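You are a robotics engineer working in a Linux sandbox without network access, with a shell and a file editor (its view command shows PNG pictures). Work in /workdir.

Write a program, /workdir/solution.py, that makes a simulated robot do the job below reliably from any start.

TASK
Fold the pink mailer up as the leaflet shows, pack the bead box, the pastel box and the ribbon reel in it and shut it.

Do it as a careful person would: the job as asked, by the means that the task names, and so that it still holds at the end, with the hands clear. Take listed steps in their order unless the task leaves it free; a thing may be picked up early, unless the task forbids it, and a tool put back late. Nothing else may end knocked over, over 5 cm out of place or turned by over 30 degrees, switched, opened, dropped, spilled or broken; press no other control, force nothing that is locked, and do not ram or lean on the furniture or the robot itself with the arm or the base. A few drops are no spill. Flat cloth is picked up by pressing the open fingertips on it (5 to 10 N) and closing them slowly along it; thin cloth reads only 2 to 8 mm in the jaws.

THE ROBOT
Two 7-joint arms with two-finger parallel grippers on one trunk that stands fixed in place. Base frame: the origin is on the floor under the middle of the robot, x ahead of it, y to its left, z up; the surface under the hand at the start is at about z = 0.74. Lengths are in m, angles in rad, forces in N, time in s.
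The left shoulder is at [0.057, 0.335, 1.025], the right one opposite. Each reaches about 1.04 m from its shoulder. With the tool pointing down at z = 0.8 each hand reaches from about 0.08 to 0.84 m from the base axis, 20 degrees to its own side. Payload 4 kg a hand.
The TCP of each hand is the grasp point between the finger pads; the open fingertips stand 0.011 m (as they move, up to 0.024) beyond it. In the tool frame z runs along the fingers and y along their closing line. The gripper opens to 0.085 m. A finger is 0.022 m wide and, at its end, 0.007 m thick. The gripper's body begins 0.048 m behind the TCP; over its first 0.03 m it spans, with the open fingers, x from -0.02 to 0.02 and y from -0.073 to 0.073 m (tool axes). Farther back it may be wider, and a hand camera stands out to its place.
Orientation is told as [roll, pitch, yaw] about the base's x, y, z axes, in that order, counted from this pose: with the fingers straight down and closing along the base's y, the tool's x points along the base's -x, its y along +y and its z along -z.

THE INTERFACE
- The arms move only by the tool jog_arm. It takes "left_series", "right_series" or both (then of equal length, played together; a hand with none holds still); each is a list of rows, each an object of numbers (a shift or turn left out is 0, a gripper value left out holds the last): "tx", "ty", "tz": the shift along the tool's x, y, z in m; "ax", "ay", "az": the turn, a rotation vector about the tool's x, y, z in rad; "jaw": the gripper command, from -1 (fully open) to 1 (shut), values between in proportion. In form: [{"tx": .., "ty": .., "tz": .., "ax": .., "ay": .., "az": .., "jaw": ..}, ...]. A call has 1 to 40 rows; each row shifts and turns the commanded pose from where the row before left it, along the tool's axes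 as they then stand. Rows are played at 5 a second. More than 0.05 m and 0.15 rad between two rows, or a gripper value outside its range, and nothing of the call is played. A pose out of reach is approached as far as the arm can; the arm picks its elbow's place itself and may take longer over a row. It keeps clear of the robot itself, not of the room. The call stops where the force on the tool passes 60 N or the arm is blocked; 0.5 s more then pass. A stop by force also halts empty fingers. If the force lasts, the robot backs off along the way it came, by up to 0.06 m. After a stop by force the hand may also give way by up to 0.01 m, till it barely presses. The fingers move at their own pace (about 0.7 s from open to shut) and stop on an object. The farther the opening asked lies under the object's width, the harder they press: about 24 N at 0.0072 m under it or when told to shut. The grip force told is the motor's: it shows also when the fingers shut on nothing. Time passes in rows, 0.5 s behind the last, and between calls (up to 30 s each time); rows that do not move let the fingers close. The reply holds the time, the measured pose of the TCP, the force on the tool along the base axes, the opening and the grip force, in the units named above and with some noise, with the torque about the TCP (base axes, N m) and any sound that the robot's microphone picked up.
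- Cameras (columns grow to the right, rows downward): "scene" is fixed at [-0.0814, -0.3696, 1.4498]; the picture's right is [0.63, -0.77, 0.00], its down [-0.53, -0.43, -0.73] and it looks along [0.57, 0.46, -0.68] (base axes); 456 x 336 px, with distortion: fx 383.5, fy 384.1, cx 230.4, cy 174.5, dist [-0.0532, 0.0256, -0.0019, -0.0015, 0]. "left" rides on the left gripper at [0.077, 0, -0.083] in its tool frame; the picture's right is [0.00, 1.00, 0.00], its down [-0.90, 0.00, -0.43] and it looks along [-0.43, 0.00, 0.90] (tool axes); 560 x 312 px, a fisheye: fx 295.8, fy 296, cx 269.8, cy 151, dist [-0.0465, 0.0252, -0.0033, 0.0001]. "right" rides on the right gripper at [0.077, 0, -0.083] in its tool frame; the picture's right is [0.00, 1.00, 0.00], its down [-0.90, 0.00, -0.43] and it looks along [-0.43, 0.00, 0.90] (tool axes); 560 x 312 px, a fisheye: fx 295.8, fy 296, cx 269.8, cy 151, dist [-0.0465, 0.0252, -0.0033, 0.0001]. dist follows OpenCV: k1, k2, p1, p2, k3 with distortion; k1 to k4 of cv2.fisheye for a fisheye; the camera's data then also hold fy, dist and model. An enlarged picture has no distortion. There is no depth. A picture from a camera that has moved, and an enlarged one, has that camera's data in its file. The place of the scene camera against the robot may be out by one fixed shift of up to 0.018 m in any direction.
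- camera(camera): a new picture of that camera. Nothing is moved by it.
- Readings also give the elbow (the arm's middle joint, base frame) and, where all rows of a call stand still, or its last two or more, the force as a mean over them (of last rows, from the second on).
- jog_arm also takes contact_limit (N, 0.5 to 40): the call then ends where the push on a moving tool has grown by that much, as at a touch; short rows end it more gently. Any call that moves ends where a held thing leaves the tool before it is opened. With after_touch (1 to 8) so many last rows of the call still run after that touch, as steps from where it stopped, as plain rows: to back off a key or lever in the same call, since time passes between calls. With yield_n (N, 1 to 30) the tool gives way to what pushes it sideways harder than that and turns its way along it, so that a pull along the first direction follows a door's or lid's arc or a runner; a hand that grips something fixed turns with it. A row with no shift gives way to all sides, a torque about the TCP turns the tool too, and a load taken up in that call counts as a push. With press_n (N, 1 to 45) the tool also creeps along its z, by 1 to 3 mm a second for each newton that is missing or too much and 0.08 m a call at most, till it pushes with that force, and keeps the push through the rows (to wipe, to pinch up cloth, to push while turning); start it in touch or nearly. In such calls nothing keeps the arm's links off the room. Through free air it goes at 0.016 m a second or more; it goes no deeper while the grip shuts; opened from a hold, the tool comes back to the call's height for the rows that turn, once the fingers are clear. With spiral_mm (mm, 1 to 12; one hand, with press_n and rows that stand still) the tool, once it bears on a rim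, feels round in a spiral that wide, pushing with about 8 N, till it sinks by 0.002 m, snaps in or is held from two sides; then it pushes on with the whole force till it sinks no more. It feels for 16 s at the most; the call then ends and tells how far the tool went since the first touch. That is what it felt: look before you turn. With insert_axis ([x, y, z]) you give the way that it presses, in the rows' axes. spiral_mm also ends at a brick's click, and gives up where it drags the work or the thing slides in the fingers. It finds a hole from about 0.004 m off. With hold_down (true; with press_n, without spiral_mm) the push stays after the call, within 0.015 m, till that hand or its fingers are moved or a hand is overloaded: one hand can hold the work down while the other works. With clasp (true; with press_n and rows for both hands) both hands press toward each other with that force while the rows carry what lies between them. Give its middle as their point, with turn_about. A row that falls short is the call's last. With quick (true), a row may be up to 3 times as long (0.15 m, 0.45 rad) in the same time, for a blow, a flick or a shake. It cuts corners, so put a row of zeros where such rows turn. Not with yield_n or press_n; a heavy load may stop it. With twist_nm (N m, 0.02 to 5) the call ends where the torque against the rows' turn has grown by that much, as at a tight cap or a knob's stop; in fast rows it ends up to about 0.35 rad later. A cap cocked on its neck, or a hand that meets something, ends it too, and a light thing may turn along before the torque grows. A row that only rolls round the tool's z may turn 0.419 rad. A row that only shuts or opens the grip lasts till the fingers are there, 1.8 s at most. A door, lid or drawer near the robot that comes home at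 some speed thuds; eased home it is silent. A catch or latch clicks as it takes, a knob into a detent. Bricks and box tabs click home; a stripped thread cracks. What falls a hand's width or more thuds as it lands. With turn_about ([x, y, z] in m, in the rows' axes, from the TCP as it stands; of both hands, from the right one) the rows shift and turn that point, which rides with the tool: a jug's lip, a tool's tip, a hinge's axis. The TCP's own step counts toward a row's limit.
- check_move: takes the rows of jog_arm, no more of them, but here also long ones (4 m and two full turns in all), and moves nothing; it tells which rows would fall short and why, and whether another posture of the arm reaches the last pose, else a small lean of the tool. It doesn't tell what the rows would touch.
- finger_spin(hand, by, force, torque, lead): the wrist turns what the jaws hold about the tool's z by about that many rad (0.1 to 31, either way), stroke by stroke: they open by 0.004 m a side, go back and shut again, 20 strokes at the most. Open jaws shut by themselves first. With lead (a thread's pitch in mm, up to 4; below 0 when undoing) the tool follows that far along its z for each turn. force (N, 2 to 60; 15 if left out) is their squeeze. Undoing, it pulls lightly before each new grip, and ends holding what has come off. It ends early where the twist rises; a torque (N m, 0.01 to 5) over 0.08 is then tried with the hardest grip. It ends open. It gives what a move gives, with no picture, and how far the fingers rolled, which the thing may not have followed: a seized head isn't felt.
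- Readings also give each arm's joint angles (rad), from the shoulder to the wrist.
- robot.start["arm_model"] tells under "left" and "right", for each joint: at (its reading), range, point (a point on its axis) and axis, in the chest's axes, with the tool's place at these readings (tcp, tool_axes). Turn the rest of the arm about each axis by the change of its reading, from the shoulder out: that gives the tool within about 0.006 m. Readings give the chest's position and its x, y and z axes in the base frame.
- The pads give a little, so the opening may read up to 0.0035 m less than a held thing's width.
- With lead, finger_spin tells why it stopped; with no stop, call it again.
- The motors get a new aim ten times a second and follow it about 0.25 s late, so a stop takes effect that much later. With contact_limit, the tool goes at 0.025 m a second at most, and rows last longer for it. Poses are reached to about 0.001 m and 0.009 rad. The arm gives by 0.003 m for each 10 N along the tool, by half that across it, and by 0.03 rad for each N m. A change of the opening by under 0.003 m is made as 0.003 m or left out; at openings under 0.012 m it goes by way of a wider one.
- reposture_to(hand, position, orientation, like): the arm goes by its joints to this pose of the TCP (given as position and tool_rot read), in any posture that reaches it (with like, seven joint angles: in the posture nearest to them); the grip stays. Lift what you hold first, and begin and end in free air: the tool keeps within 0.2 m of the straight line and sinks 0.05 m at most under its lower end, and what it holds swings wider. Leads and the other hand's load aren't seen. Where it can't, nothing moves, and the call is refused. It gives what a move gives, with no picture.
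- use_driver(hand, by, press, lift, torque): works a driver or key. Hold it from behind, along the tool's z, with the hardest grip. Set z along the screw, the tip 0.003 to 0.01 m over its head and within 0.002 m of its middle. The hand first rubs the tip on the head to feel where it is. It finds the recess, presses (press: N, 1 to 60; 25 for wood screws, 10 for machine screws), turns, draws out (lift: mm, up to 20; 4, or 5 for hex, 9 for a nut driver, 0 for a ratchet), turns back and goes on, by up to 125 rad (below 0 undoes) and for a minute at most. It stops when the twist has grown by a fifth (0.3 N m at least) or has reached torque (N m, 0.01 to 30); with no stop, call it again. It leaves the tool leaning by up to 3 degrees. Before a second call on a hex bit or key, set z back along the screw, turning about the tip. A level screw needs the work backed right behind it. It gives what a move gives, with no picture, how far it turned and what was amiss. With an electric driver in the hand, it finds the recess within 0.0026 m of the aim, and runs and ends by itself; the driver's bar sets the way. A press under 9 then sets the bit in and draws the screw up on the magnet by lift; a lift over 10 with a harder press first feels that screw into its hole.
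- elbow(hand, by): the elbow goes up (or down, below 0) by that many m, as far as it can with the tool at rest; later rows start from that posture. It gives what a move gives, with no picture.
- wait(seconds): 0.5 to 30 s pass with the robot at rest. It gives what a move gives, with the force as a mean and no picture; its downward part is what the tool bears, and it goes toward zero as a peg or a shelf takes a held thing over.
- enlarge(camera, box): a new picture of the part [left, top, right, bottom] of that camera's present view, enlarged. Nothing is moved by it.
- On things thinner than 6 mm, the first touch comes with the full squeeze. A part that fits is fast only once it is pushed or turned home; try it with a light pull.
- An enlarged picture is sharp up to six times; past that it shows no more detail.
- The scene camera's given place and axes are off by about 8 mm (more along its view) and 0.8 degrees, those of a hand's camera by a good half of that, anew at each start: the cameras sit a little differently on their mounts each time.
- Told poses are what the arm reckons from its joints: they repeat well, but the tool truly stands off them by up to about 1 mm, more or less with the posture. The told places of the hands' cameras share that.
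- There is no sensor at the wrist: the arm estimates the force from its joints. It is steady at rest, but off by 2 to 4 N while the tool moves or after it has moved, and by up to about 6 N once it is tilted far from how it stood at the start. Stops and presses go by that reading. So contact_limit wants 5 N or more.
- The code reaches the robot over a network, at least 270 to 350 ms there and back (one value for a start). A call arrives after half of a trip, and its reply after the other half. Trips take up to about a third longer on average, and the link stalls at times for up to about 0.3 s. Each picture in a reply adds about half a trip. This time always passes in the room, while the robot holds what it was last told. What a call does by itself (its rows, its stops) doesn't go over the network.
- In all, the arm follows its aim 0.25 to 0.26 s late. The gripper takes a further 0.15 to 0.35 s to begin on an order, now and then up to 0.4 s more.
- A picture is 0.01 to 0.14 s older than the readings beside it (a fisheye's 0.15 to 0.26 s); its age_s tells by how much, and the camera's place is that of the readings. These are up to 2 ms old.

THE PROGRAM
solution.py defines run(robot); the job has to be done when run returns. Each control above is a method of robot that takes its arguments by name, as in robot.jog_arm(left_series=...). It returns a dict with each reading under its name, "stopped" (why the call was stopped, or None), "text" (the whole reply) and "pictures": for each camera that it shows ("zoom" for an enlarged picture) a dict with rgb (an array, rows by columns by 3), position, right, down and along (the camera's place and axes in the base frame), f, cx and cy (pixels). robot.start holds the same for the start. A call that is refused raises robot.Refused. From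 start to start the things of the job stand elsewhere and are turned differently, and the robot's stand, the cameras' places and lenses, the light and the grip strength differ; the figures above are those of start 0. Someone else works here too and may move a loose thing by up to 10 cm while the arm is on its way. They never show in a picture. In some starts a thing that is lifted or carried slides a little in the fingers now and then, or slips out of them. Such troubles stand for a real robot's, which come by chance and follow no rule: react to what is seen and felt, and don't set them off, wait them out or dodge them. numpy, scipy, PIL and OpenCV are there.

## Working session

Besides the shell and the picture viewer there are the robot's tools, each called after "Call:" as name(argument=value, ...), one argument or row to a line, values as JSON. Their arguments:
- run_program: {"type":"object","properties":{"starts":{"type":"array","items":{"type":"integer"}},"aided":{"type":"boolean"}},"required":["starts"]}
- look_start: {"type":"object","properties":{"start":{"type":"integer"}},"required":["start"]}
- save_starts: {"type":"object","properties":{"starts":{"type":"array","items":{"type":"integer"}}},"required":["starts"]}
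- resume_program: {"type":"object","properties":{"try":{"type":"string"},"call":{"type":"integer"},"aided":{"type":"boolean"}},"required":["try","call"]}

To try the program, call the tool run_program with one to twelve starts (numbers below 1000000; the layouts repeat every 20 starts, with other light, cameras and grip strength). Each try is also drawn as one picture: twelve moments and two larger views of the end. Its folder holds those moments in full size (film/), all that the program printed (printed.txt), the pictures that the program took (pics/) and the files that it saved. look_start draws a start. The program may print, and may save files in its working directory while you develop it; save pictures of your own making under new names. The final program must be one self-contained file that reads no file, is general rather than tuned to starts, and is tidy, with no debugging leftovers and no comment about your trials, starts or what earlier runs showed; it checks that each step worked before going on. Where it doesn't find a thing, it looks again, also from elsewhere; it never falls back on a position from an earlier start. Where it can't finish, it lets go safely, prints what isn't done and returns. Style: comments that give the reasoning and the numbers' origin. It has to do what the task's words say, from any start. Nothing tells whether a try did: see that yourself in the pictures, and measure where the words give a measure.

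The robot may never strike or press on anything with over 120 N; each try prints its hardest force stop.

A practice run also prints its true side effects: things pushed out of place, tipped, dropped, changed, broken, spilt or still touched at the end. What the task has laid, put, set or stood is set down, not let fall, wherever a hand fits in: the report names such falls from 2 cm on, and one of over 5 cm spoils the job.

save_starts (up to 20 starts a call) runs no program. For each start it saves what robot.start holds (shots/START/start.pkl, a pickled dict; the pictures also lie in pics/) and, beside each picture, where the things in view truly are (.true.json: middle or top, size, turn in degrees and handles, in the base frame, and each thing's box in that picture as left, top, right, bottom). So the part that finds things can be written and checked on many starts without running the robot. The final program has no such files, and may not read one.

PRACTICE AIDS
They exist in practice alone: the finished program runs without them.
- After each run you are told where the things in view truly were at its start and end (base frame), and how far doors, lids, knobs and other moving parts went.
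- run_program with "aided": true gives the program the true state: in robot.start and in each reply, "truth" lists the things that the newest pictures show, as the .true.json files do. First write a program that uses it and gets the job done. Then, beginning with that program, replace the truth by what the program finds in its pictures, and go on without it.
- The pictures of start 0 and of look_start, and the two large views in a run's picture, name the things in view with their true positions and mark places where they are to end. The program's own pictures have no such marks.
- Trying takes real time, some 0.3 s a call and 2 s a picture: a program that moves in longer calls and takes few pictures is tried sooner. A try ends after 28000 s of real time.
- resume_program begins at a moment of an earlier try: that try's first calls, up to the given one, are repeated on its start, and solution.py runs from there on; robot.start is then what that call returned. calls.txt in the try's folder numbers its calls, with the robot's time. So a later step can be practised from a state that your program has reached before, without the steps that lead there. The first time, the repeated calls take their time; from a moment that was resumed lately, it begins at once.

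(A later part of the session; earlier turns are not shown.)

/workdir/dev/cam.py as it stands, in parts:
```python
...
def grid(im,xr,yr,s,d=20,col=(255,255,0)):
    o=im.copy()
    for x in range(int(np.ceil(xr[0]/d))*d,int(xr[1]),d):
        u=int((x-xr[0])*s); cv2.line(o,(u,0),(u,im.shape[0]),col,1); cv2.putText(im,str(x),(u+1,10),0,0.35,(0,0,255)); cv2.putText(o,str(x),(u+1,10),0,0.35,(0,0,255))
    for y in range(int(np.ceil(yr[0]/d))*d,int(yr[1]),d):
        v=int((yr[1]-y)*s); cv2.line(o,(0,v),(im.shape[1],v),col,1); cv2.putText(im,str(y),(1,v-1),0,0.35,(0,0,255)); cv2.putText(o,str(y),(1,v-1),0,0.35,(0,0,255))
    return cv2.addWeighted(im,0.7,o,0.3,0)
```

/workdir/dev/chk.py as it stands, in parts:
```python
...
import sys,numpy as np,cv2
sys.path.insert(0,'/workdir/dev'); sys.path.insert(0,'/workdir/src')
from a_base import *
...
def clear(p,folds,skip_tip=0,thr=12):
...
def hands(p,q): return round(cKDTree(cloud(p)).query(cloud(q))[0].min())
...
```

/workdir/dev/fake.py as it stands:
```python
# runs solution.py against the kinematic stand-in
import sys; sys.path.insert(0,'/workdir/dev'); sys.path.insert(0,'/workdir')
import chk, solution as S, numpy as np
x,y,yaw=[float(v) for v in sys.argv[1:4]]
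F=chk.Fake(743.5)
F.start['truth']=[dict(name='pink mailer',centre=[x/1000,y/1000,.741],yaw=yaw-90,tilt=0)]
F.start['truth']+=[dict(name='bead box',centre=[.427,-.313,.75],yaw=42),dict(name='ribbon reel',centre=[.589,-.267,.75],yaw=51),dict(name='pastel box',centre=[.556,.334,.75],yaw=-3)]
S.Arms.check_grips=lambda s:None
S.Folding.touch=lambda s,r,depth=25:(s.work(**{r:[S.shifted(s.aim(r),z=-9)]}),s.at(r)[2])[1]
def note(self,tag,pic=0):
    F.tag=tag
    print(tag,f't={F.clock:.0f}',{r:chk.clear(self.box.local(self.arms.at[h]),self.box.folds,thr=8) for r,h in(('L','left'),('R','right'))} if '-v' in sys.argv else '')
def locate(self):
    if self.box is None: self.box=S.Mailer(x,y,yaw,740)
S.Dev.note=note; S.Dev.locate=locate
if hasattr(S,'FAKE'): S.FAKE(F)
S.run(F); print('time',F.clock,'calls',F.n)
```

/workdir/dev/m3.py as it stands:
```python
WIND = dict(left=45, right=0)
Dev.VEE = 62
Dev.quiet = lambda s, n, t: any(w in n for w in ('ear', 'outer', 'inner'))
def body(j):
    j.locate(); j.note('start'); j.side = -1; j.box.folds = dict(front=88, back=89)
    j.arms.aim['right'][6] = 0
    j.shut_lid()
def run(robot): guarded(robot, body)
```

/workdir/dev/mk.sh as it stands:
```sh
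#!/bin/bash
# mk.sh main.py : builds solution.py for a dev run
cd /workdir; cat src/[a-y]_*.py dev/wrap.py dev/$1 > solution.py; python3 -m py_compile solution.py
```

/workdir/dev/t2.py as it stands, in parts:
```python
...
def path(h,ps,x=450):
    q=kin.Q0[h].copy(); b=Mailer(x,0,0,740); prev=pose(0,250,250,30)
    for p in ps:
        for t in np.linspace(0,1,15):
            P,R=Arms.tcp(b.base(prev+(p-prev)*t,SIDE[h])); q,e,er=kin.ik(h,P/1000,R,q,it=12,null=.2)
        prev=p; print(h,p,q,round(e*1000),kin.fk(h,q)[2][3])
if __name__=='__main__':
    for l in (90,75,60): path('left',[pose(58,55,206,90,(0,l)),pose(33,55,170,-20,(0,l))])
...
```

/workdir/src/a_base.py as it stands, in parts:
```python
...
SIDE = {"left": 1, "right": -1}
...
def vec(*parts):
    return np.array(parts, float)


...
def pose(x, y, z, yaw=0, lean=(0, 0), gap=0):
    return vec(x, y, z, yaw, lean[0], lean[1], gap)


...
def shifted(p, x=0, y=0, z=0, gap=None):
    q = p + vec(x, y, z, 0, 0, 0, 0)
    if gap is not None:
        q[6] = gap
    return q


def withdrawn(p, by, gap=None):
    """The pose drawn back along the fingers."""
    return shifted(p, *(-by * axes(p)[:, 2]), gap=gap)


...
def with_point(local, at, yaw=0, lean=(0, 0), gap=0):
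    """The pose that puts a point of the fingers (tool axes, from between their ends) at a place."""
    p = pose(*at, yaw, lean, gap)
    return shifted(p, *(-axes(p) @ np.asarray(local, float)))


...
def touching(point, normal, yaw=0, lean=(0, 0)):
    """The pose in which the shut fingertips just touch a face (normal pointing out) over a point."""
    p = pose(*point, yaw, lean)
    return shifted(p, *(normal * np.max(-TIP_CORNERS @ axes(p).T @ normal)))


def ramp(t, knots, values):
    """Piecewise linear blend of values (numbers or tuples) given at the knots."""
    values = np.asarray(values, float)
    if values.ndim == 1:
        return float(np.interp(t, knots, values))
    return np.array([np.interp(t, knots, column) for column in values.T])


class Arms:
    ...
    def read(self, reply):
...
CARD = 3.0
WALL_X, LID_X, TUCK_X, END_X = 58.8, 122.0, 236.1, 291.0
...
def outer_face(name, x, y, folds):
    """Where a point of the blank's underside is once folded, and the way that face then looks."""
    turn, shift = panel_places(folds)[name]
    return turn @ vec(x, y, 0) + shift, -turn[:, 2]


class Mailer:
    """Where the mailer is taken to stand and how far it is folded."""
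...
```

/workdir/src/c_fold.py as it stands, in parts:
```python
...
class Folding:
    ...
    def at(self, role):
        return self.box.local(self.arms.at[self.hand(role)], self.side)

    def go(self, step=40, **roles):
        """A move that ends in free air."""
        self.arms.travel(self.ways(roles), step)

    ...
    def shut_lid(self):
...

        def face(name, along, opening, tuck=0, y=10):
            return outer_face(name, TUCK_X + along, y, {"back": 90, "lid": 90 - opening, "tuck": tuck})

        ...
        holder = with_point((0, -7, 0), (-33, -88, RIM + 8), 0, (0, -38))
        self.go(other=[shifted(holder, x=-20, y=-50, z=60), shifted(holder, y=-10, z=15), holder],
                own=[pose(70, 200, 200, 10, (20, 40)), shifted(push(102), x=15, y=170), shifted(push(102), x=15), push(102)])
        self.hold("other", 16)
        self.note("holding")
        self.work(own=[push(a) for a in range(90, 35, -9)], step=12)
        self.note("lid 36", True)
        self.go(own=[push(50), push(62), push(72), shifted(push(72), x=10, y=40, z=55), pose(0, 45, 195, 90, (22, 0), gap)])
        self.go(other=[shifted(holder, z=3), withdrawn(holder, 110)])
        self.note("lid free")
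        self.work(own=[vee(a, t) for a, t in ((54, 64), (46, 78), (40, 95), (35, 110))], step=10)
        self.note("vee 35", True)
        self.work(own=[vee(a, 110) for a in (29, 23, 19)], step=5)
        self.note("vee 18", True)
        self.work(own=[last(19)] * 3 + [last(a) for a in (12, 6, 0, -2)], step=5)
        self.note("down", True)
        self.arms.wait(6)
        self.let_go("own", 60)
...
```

```bash
cd /workdir; python3 - <<'E'
s=open('src/c_fold.py').read()
s=s.replace('''        self.go(other=[shifted(holder, z=3), withdrawn(holder, 110)])
''','''        backstop = touching(vec(WALL_X + CARD / 2 + 0.5, -15, 48), vec(1, 0, 0), -10, (18, -62))
        self.go(other=[shifted(holder, z=3), withdrawn(holder, 70), shifted(backstop, x=-10, y=-130, z=35),
                       shifted(backstop, x=12, y=-100, z=10), shifted(backstop, x=8), backstop])
''')
open('src/c_fold.py','w').write(s)
E
dev/mk.sh m3.py; cat > dev/t1.py <<'E'
import sys; sys.path.insert(0,'/workdir/dev')
from chk import *
F0={'front':90,'back':90,**{f'{s} {p}':90 for s in SIDE for p in('front ear','back ear','outer','top','inner')}}
gap=62
def face(name, along, opening, tuck=0,y=10): return outer_face(name, TUCK_X + along, y, {"back": 90, "lid": 90 - opening, "tuck": tuck})
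def vee(opening, tuck):
    front = face("tuck", 28, opening, tuck)[0]
    along = optimize.brentq(lambda s: np.linalg.norm(face("lid", -s, opening)[0] - front) - gap, 0, 110)
    rear = face("lid", -along, opening)[0]
    return pose(*(front + rear) / 2, 90, (np.degrees(np.arctan2(front[2] - rear[2], rear[0] - front[0])), 0), gap)
def last(opening): return with_point((0, -42.5, 0), face("lid", -ramp(opening, (0, 18), (45, gap + 2)), opening)[0], 90, (6, 0), 85)
G=lambda o,t:{**F0,'lid':90-o,'tuck':t,'left wing':92,'right wing':92}
H=touching(vec(WALL_X + CARD / 2 + 0.5, -15, 48), vec(1, 0, 0), -10, (18, -62))
print(H, clear(H,G(66,55)))
for o,t in ((54,64), (46, 78), (35, 110),(19,110)): print('vee',o,vee(o,t),hands(vee(o,t),H))
for o in (19,0): print('last',o,hands(last(o),H))
print(hands(pose(0, 45, 195, 90, (22, 0), gap),H))
E
python3 dev/t1.py;  python3 dev/fake.py 451 0 0 2>&1|grep -E "call|time|TROU"
```

```text
[ 73.4 -15.   48.  -10.   18.  -62.    0. ] {'back': (0, 62), 'lid': (6, 62), 'right back ear': (1, 62), 'right wing': (8, 62), 'right outer': (-1, 65), 'right top': (6, 72), 'right inner': (5, 62), 'z': 28}
vee 54 [ -9.   10.  138.5  90.   29.2   0.   62. ] 57
vee 46 [-15.6  10.  123.3  90.   18.6   0.   62. ] 59
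vee 35 [-12.6  10.   99.3  90.    7.8   0.   62. ] 52
vee 19 [-19.4  10.   78.2  90.   -8.2   0.   62. ] 52
last 19 43
last 0 49
116
time 40.89999999999994 calls 11
```

```bash
cd /workdir; cat >> dev/t1.py <<'E'
import kin
for yw,ln in ((-10,(26,-58)),(-20,(26,-58)),(0,(26,-58)),(10,(26,-58)),(-10,(30,-52))):
    H=touching(vec(WALL_X + CARD / 2 + 0.5, -8, 48), vec(1, 0, 0), yw, ln)
    print(yw,ln,clear(H,G(66,55),skip_tip=15),hands(vee(19,110),H),hands(last(19),H))
E
python3 dev/t1.py | tail -5
```

```text
-10 (26, -58) {'back': (5, 62), 'lid': (9, 62), 'right back ear': (7, 65), 'right wing': (12, 62), 'right outer': (6, 68), 'right top': (10, 72), 'right inner': (10, 62), 'z': 32} 53 45
-20 (26, -58) {'back': (1, 68), 'lid': (4, 62), 'right back ear': (2, 68), 'right wing': (7, 62), 'right outer': (1, 71), 'right top': (4, 65), 'right inner': (6, 65), 'z': 36} 55 47
0 (26, -58) {'back': (6, 17), 'lid': (10, 17), 'right back ear': (12, 65), 'right outer': (11, 65), 'z': 30} 51 48
10 (26, -58) {'back': (7, 17), 'lid': (8, 17), 'z': 29} 49 46
-10 (30, -52) {'back': (6, 17), 'lid': (10, 62), 'right back ear': (11, 65), 'right outer': (10, 68), 'right top': (12, 65), 'z': 40} 53 49
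```

```bash
cd /workdir; python3 - <<'E'
s=open('src/c_fold.py').read()
s=s.replace("touching(vec(WALL_X + CARD / 2 + 0.5, -15, 48), vec(1, 0, 0), -10, (18, -62))","touching(vec(WALL_X + CARD / 2 + 0.5, -2, 48), vec(1, 0, 0), 0, (26, -58))")
s=s.replace("def face(name, along, opening, tuck=0, y=10):","def face(name, along, opening, tuck=0, y=0):")
open('src/c_fold.py','w').write(s)
E
dev/mk.sh m3.py; python3 dev/fake.py 451 0 0 2>&1|grep -E "call|time|TROU"
```

```text
time 41.099999999999945 calls 11
```

Call:
resume_program(
  try="031_start11",
  call=181,
  aided=true,
)

```text
start 11: the program ran to its end; ended at 464 s after 19 calls; force stops 0; side effects: none; picture: runs/033_start11/film.png
truly, at the start (base frame, m): pink mailer middle [0.406, 0.041, 0.741], turned -82.0 degrees; bead box middle [0.427, -0.313, 0.749], turned 42.0 degrees; pink mailer inside top [0.41, 0.041, 0.743], turned -82.0 degrees; pastel box middle [0.556, 0.334, 0.748], turned -3.0 degrees; ribbon reel middle [0.589, -0.267, 0.749], turned 51.0 degrees; pink mailer left back ear middle [0.479, 0.168, 0.741], turned to 0.0 degrees (shut 90.0, open 0.0); pink mailer left lid wing middle [0.57, 0.169, 0.741], turned to 0.0 degrees (shut 90.0, open 0.0); pink mailer left outer wall middle [0.389, 0.165, 0.741], turned to -0.0 degrees (shut 90.0, open 0.0); pink mailer left wall top middle [0.385, 0.199, 0.741], turned to 0.0 degrees (shut 90.0, open 0.0); pink mailer left inner wall middle [0.38, 0.233, 0.741], turned to 0.0 degrees (shut 90.0, open 0.0); pink mailer back wall middle [0.495, 0.053, 0.741], turned to -0.0 degrees (shut 90.0, open 0.0); pink mailer lid middle [0.584, 0.064, 0.741], turned to -0.0 degrees (shut 90.0, open 0.0); pink mailer tuck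 flap middle [0.668, 0.076, 0.741], turned to -0.0 degrees (shut 90.0, open 0.0); pink mailer right inner wall middle [0.431, -0.152, 0.741], turned to 0.0 degrees (shut 90.0, open 0.0); pink mailer left front ear middle [0.302, 0.144, 0.741], turned to -0.0 degrees (shut 90.0, open 0.0); pink mailer right wall top middle [0.427, -0.118, 0.741], turned to 0.0 degrees (shut 90.0, open 0.0)
truly, at the end (base frame, m): pink mailer middle [0.438, 0.005, 0.741], turned -91.0 degrees; bead box middle [0.466, 0.038, 0.764], turned -25.0 degrees; pink mailer inside top [0.442, 0.005, 0.743], turned -91.0 degrees; pastel box middle [0.412, 0.004, 0.751], turned -91.0 degrees; ribbon reel middle [0.466, -0.022, 0.752], turned 49.0 degrees; pink mailer back wall middle [0.496, 0.004, 0.773], turned to 91.2 degrees (shut 90.0, open 0.0); pink mailer lid middle [0.438, 0.005, 0.805], turned to 88.7 degrees (shut 90.0, open 0.0); pink mailer tuck flap middle [0.381, 0.006, 0.777], turned to 90.9 degrees (shut 90.0, open 0.0); pink mailer front wall middle [0.378, 0.007, 0.773], turned to 89.2 degrees (shut 90.0, open 0.0); pink mailer left lid wing middle [0.439, 0.087, 0.781], turned to 91.0 degrees (shut 90.0, open 0.0); pink mailer left wall top middle [0.439, 0.096, 0.805], turned to 85.9 degrees (shut 90.0, open 0.0); pink mailer left inner wall middle [0.439, 0.092, 0.774], turned to 93.4 degrees (shut 90.0, open 0.0); pink mailer right wall top middle [0.436, -0.085, 0.805], turned to 83.5 degrees (shut 90.0, open 0.0); pink mailer left outer wall middle [0.439, 0.099, 0.773], turned to 89.6 degrees (shut 90.0, open 0.0); pink mailer right lid wing middle [0.436, -0.077, 0.781], turned to 89.0 degrees (shut 90.0, open 0.0); pink mailer right front ear middle [0.403, -0.084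, 0.772], turned to 89.5 degrees (shut 90.0, open 0.0)
truly, parts that move: pink mailer left back ear turns from 90 (shut) to 0 (open) degrees: 0 at the start, 0 to 0 on the way, 0 at the end; pink mailer left lid wing turns from 90 (shut) to 0 (open) degrees: 0 at the start, 0 to 99.4 on the way, 91 at the end; pink mailer left outer wall turns from 90 (shut) to 0 (open) degrees: -0 at the start, -0 to 90.2 on the way, 89.6 at the end; pink mailer left wall top turns from 90 (shut) to 0 (open) degrees: 0 at the start, 0 to 85.9 on the way, 85.9 at the end; pink mailer left inner wall turns from 90 (shut) to 0 (open) degrees: 0 at the start, 0 to 93.5 on the way, 93.4 at the end; pink mailer back wall turns from 90 (shut) to 0 (open) degrees: -0 at the start, -0 to 91.2 on the way, 91.2 at the end; pink mailer lid turns from 90 (shut) to 0 (open) degrees: -0 at the start, -1.3 to 88.7 on the way, 88.7 at the end; pink mailer tuck flap turns from 90 (shut) to 0 (open) degrees: -0 at the start, -0 to 104.1 on the way, 90.9 at the end
#0 start t=417.8 fL 1,1,3 fR -1,0,-0 | M 451,1,0 y0 t0 | FW90 LLW91 LWT86 RLW85 RWT84 TF54
#3 holding t=426.3 fL 0,1,14 fR -1,1,2 | M 451,1,0 y0 t0 | BW89 FW90 LLW91 LWT86 RLW85 RWT84 TF54
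#5 lid 36 t=None fL 0,1,16 fR 2,1,3 | M 451,1,0 y0 t0 | BW91 FW90 LLW99 LWT86 LID51 RLW88 RWT84 TF54
#8 lid free t=439.6 fL 2,-1,3 fR 1,1,1 | M 451,1,0 y0 t0 | BW91 FW90 LLW91 LWT86 LID25 RLW85 RWT84 TF54
#10 vee 35 t=None fL 4,0,3 fR -3,-0,4 | M 453,5,0 y-1 t0 | BW91 FW90 LLW91 LWT86 LID54 RLW88 RWT84 TF104
#12 vee 18 t=None fL 5,0,3 fR -3,0,3 | M 454,5,0 y0 t0 | BW91 FW90 LLW91 LWT86 LID69 RLW89 RWT84 TF104
#14 down t=None fL 2,0,2 fR 2,1,6 | M 438,5,0 y-1 t0 | BW91 FW89 LLW91 LWT86 LID88 RLW89 RWT84 TF91
#17 let go t=None fL 2,0,2 fR 0,1,0 | M 438,5,0 y-1 t0 | BW91 FW89 LLW91 LWT86 LID89 RLW89 RWT84 TF91
#19 end t=None fL 2,-0,2 fR 0,1,0 | M 438,5,0 y-1 t0 | BW91 FW89 LLW91 LWT86 LID89 RLW89 RWT84 TF91
```

```bash
cd /workdir
python3 - <<'E'
from PIL import Image
for k in range(2):
    out=Image.new('RGB',(456*4,336*3))
    for i in range(10):
        import glob
        out.paste(Image.open(glob.glob(f'shots/{10*k+i}/pics/*scene.png')[0]),(456*(i%4),336*(i//4)))
    out.save(f'dev/scenes{k}.png')
E
```

```text
(no output)
```

View /workdir/dev/scenes0.png

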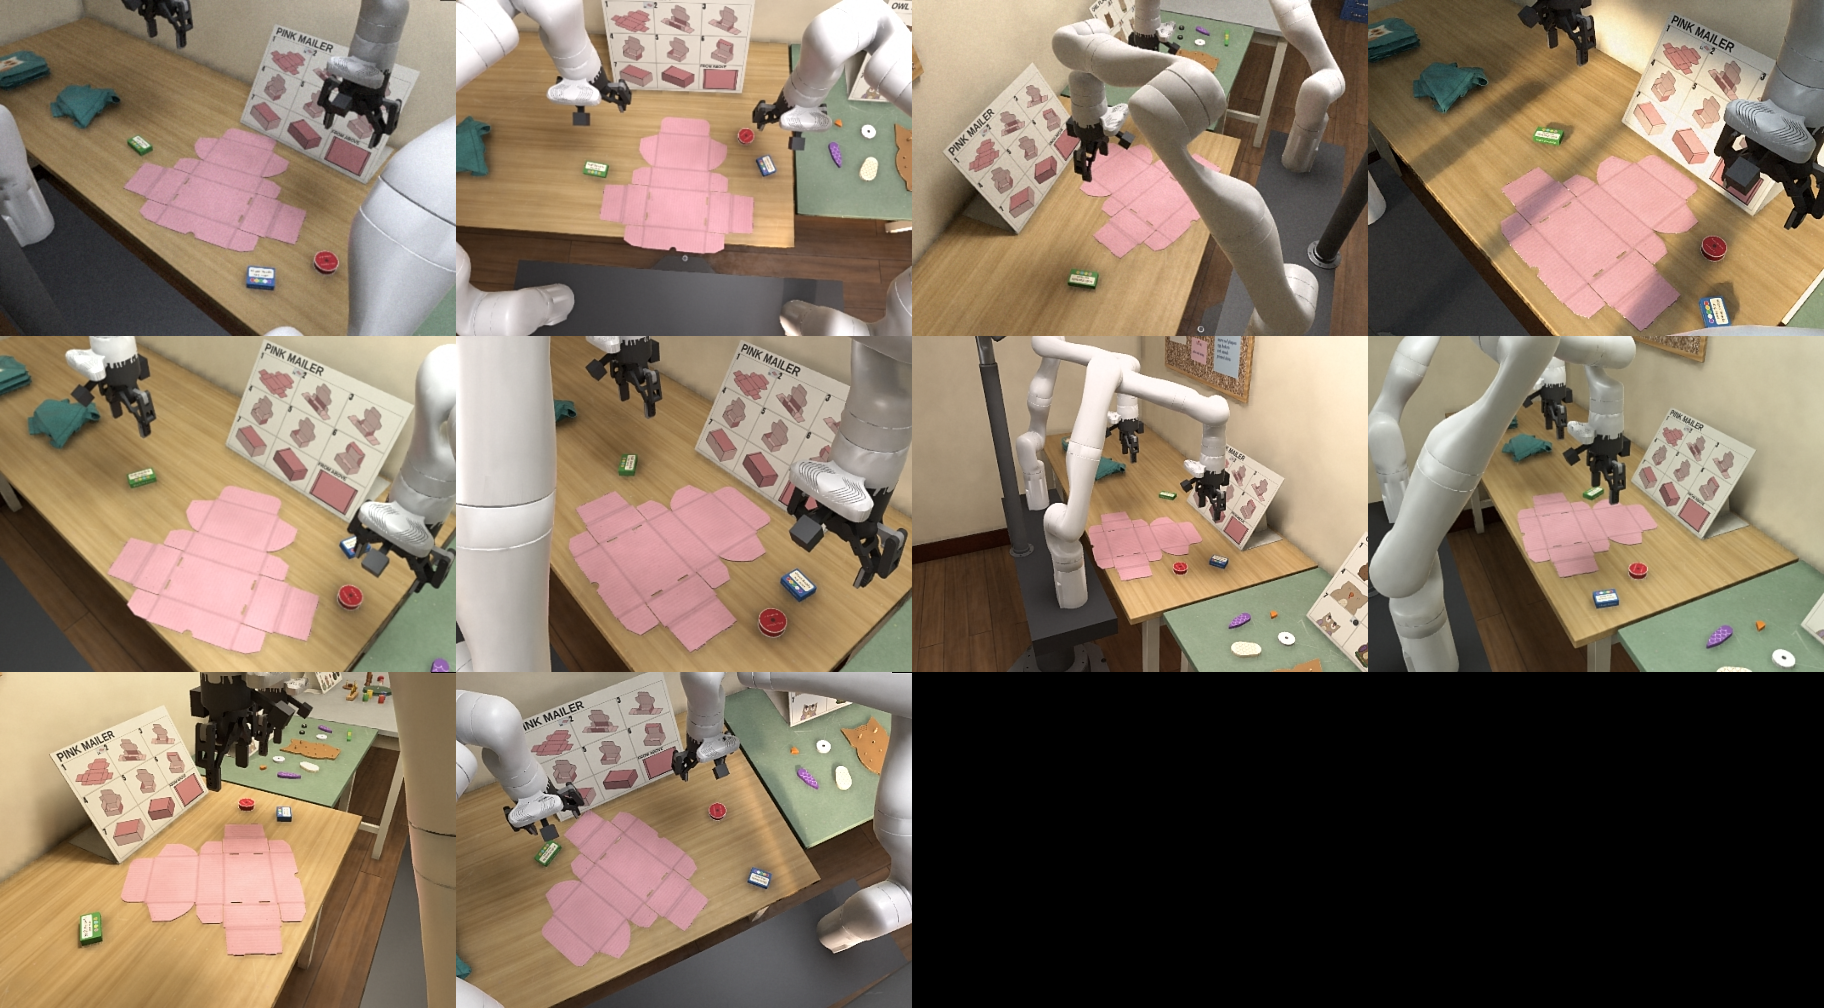

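View /workdir/dev/scenes1.png

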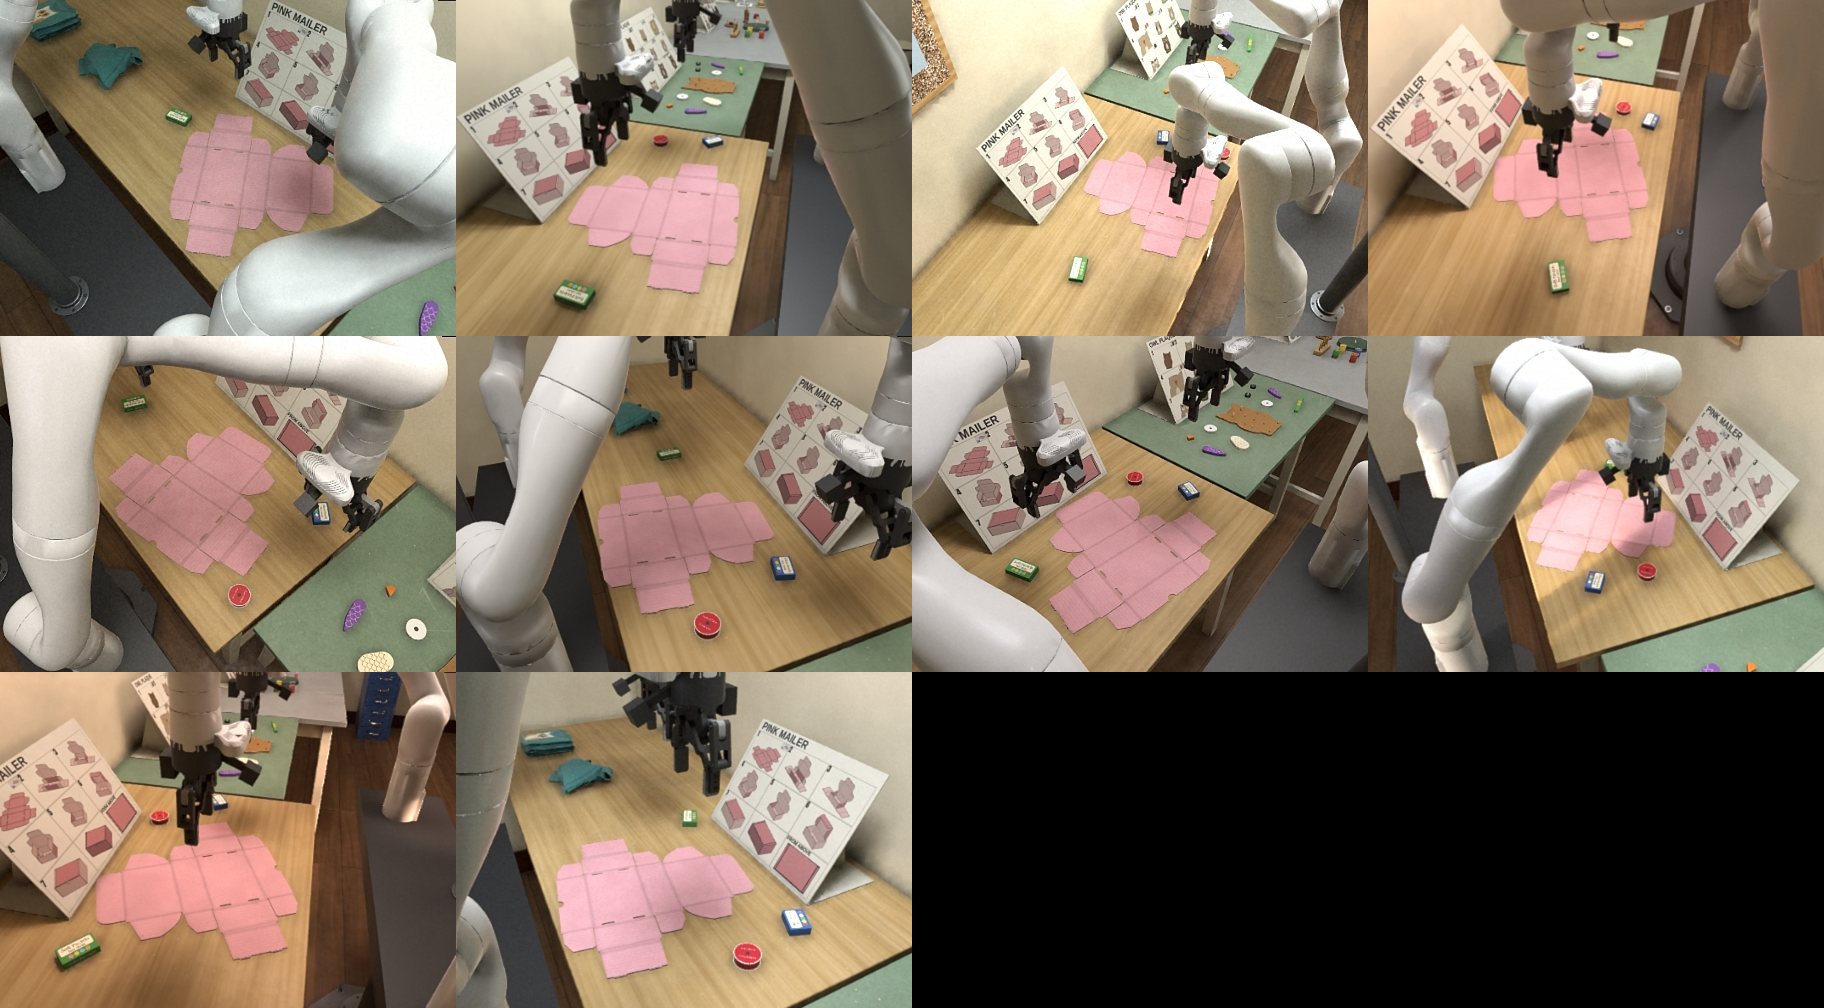

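```bash
cd /workdir; cat > dev/t3.py <<'E'
import json,glob,pickle,numpy as np
for s in range(20):
    T={}
    for f in glob.glob(f'shots/{s}/pics/*.true.json'):
        for t in json.load(open(f))['things']: T[t['name']]=t
    st=pickle.load(open(f'shots/{s}/start.pkl','rb'))
    m=T['pink mailer']; g=lambda n:(f"{T[n]['centre'][0]*1000:4.0f},{T[n]['centre'][1]*1000:5.0f}" if n in T else '    -     ')
    print(s,'M',g('pink mailer'),m['centre'][2],f"{(m['yaw']+270)%360-180:4.0f}",'| bead',g('bead box'),'reel',g('ribbon reel'),'pastel',g('pastel box'),[n for n in T if 'mailer' not in n and n not in('bead box','ribbon reel','pastel box')][:4], np.round(st['chest position'],3))
p=st['pictures']['left']; print({k:v for k,v in p.items() if k!='rgb'}); print(st.keys())
E
python3 dev/t3.py; python3 - <<'E'
from PIL import Image
import glob
out=Image.new('RGB',(420*4,234*5))
for i in range(20):
    out.paste(Image.open(glob.glob(f'/workdir/shots/{i}/pics/*{"right" if i%2==0 else "left"}.png')[0]).resize((420,234)),(420*(i%4),234*(i//4)))
out.save('/workdir/dev/a.png')
E
```

```text
0 M  395,   78 0.741   17 | bead  291, -147 reel  409, -231 pastel  413,  370 [] [0.    0.    1.025]
1 M  341,   18 0.741   -2 | bead  488, -244 reel  580, -181 pastel  445,  274 [] [ 0.    -0.     1.025]
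2 M  412,  -27 0.741  -23 | bead  516, -326 reel  436, -280 pastel  510,  293 ['owl wing'] [0.    0.    1.025]
3 M  367,  -47 0.741   -1 | bead  429, -339 reel  540, -253 pastel  508,  242 [] [ 0.    -0.     1.025]
4 M  444,  -15 0.741   23 | bead  739, -185 reel  620, -250 pastel  543,  345 ['owl wing'] [0.    0.    1.025]
5 M  408,  -83 0.741   -3 | bead  591, -332 reel  490, -357 pastel  553,  197 ['owl wing'] [ 0.    -0.     1.025]
6 M  312,  -87 0.741   -7 | bead  577, -339 reel  435, -324 pastel  614,  185 ['owl wing'] [ 0.    -0.     1.025]
7 M  489,   45 0.741  -10 | bead  467, -297 reel  592, -240 pastel  671,  197 [] [ 0.    -0.     1.025]
8 M  481,  -72 0.741   30 | bead  507, -364 reel  629, -360 pastel  692,  231 [] [0.    0.    1.025]
9 M  453,   80 0.741  117 | bead  272, -222 reel  504, -208 pastel  590,  286 [] [ 0.    -0.     1.025]
10 M  412,   11 0.741  -51 | bead  519, -351 reel  342, -234 pastel  454,  259 [] [-0.    -0.     1.025]
11 M  406,   41 0.741    8 | bead  427, -313 reel  589, -267 pastel  556,  334 [] [-0.    -0.     1.025]
12 M  457, -172 0.741   10 | bead  599, -382 reel  381, -402 pastel  595,  198 [] [-0.    -0.     1.025]
13 M  444,   67 0.741   21 | bead  329, -151 reel  422, -186 pastel  459,  401 [] [-0.     0.     1.025]
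14 M  405, -157 0.741   14 | bead  663, -385 reel  369, -419 pastel  498,  228 ['owl wing'] [-0.     0.     1.025]
15 M  326,  -25 0.741   -7 | bead  565, -234 reel  354, -315 pastel  485,  323 ['owl wing', 'owl beak', 'eye disc'] [ 0.    -0.     1.025]
16 M  429,  -50 0.741  -11 | bead  489, -344 reel  647, -283 pastel  634,  151 [] [-0.     0.     1.025]
17 M  432,   80 0.741  -32 | bead  398, -196 reel  538, -208 pastel  624,  271 [] [-0.    -0.     1.025]
18 M  485,   52 0.741   27 | bead  585, -259 reel  721, -139 pastel  711,  324 [] [-0.    -0.     1.025]
19 M  339,   18 0.741   -9 | bead  622, -233 reel  487, -266 pastel  629,  240 [] [ 0.    -0.     1.025]
{'position': array([0.44  , 0.1669, 1.1156]), 'right': array([5.e-04, 1.e+00, 3.e-04]), 'down': array([ 9.020e-01, -5.000e-04,  4.317e-01]), 'along': array([ 0.4317,  0.    , -0.902 ]), 'f': 295.8, 'cx': 269.8, 'cy': 151.0, 'fy': 296.0, 'dist': array([-0.0465,  0.0252, -0.0033,  0.0001]), 'model': 'fisheye', 'age_s': 0.236}
dict_keys(['stopped', 'text', 'clock', 'left_position', 'left_tool_rot', 'left_force', 'left_torque', 'left_finger_gap', 'left_gripper_force', 'left_joint angles', 'left_elbow', 'right_position', 'right_tool_rot', 'right_force', 'right_torque', 'right_finger_gap', 'right_gripper_force', 'right_joint angles', 'right_elbow', 'chest position', 'chest axes', 'pictures', 'arm_model'])
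```

View /workdir/dev/a.png

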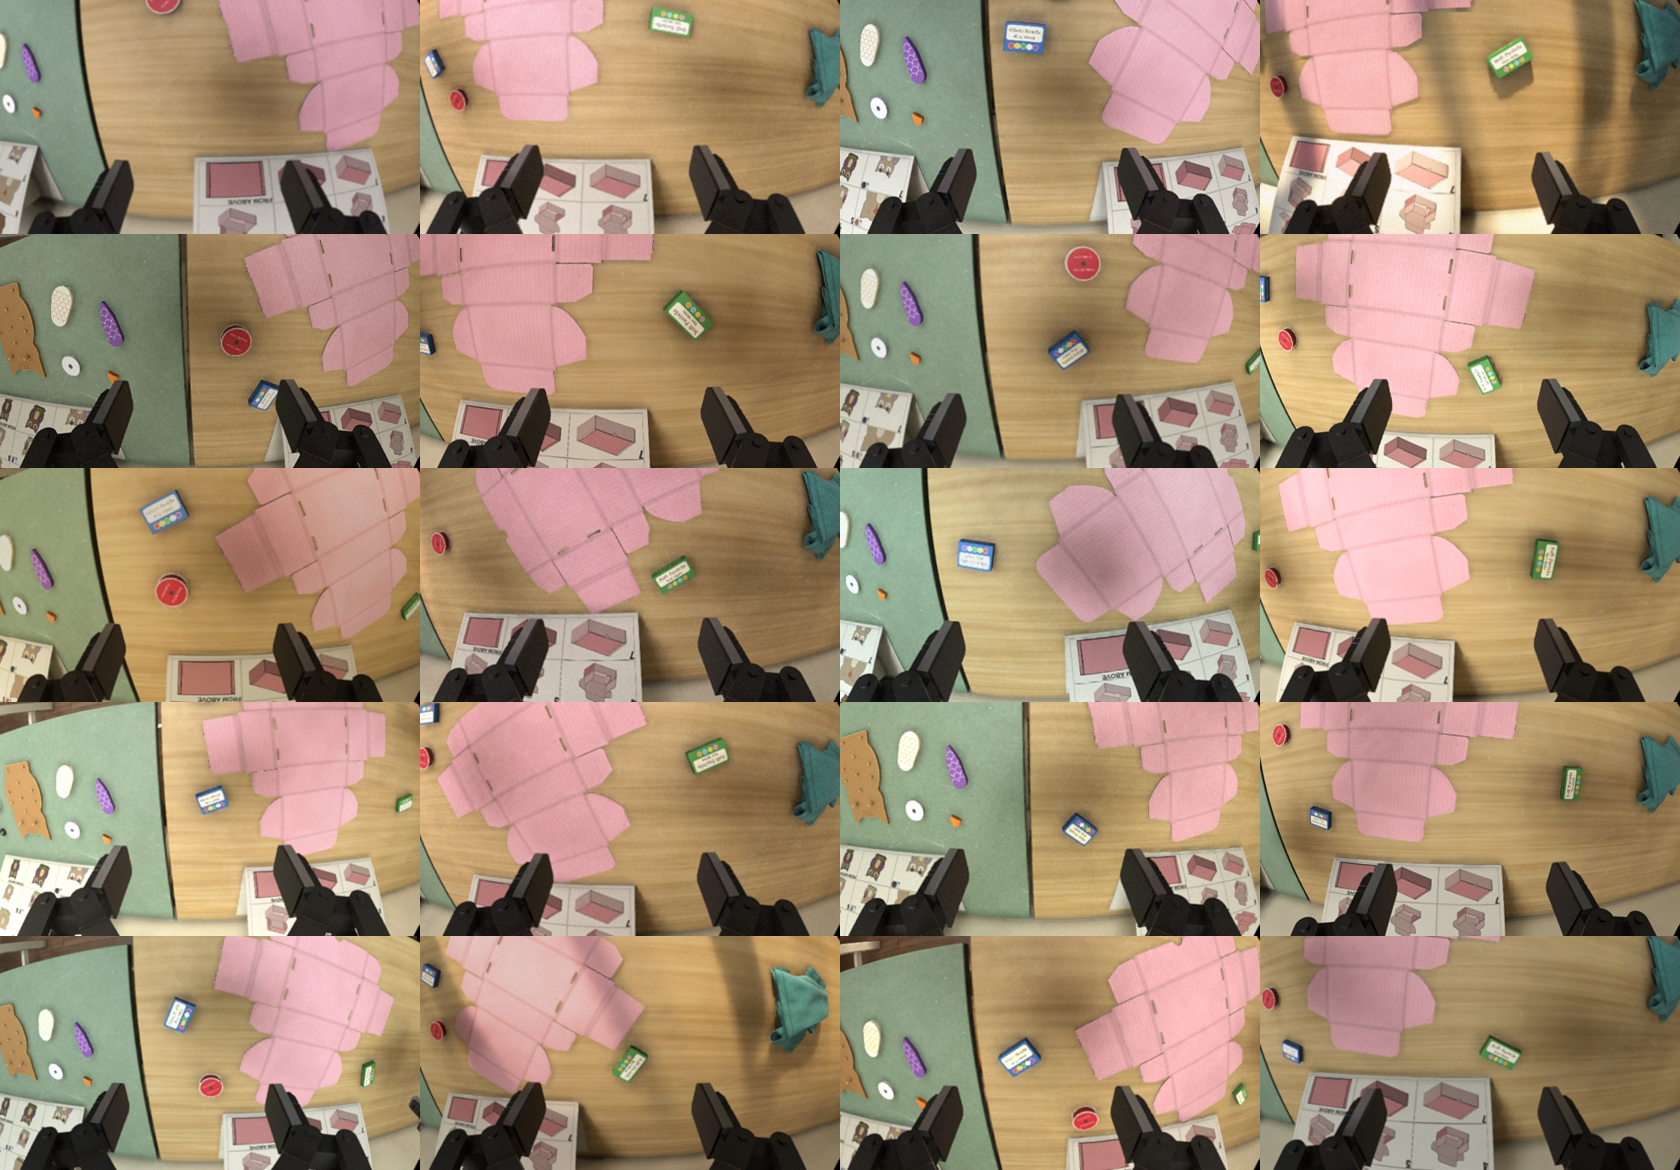

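```bash
cd /workdir; cat > dev/t4.py <<'E'
import sys; sys.path.insert(0,'/workdir/dev'); sys.path.insert(0,'/workdir/src')
import json,glob,pickle,numpy as np,cv2,cam
from a_base import *
import matplotlib; matplotlib.use('Agg'); import matplotlib.pyplot as plt
fig,ax=plt.subplots(4,5,figsize=(17,12))
for s in range(20):
    T={}
    for f in glob.glob(f'shots/{s}/pics/*.true.json'):
        for t in json.load(open(f))['things']: T[t['name']]=t
    st=pickle.load(open(f'shots/{s}/start.pkl','rb'))
    m=T['pink mailer']; M=Mailer(m['centre'][0]*1e3,m['centre'][1]*1e3,m['yaw']+90,740)
    p=st['pictures']['right' if s%2==0 else 'left']
    im=cv2.GaussianBlur(p['rgb'].astype(np.float32),(0,0),1.0)+6
    u=np.log(im[...,0]/im[...,1]); v=np.log(im[...,2]/im[...,1])
    ok=im.sum(2)>150
    a=ax.flat[s]; sel=np.random.rand(*u.shape)<0.15
    a.scatter(u[ok&sel],v[ok&sel],c=(p['rgb'][ok&sel]/255.),s=2); a.set_xlim(-.8,1.2); a.set_ylim(-.9,.8); a.set_title(str(s)); a.grid(); a.set_facecolor('#444')
plt.tight_layout(); plt.savefig('dev/a.png',dpi=95)
E
python3 dev/t4.py
```

```text
Traceback (most recent call last):
  File "/workdir/dev/t4.py", line 4, in <module>
    import matplotlib; matplotlib.use('Agg'); import matplotlib.pyplot as plt
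    ^^^^^^^^^^^^^^^^^
ModuleNotFoundError: No module named 'matplotlib'
```

```bash
cd /workdir; cat > dev/t4.py <<'E'
import sys; sys.path.insert(0,'/workdir/dev'); sys.path.insert(0,'/workdir/src')
import json,glob,pickle,numpy as np,cv2,cam
from a_base import *
def plot(rgb,S=300,t=''):
    im=cv2.GaussianBlur(rgb.astype(np.float32),(0,0),1.0)+6
    u=np.log(im[...,0]/im[...,1]); v=np.log(im[...,2]/im[...,1]); ok=im.sum(2)>150
    o=np.full((S,S,3),50,np.uint8)
    X=lambda u:((u+.6)/1.6*S).astype(int); Y=lambda v:((.7-v)/1.6*S).astype(int)
    for g in np.arange(-.8,1.01,.2):
        c=(120,)*3 if abs(g)<1e-6 else (75,)*3
        cv2.line(o,(int(X(g)),0),(int(X(g)),S),c); cv2.line(o,(0,int(Y(g))),(S,int(Y(g))),c)
    x,y=X(u[ok]),Y(v[ok]); k=(x>=0)&(x<S)&(y>=0)&(y<S)
    H=np.zeros((S,S)); np.add.at(H,(y[k],x[k]),1); c=np.zeros((S,S,3)); np.add.at(c,(y[k],x[k]),rgb[ok][k][:,::-1])
    o[H>=3]=(c[H>=3]/H[H>=3,None]).astype(np.uint8); cv2.putText(o,t,(5,15),0,.5,(255,255,255)); return o
if __name__=='__main__':
    O=[plot(pickle.load(open(f'shots/{s}/start.pkl','rb'))['pictures']['right' if s%2==0 else 'left']['rgb'],t=str(s)) for s in range(20)]
    cv2.imwrite('dev/a.png',np.vstack([np.hstack(O[5*i:5*i+5]) for i in range(4)]))
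E
python3 dev/t4.py
```

```text
(no output)
```

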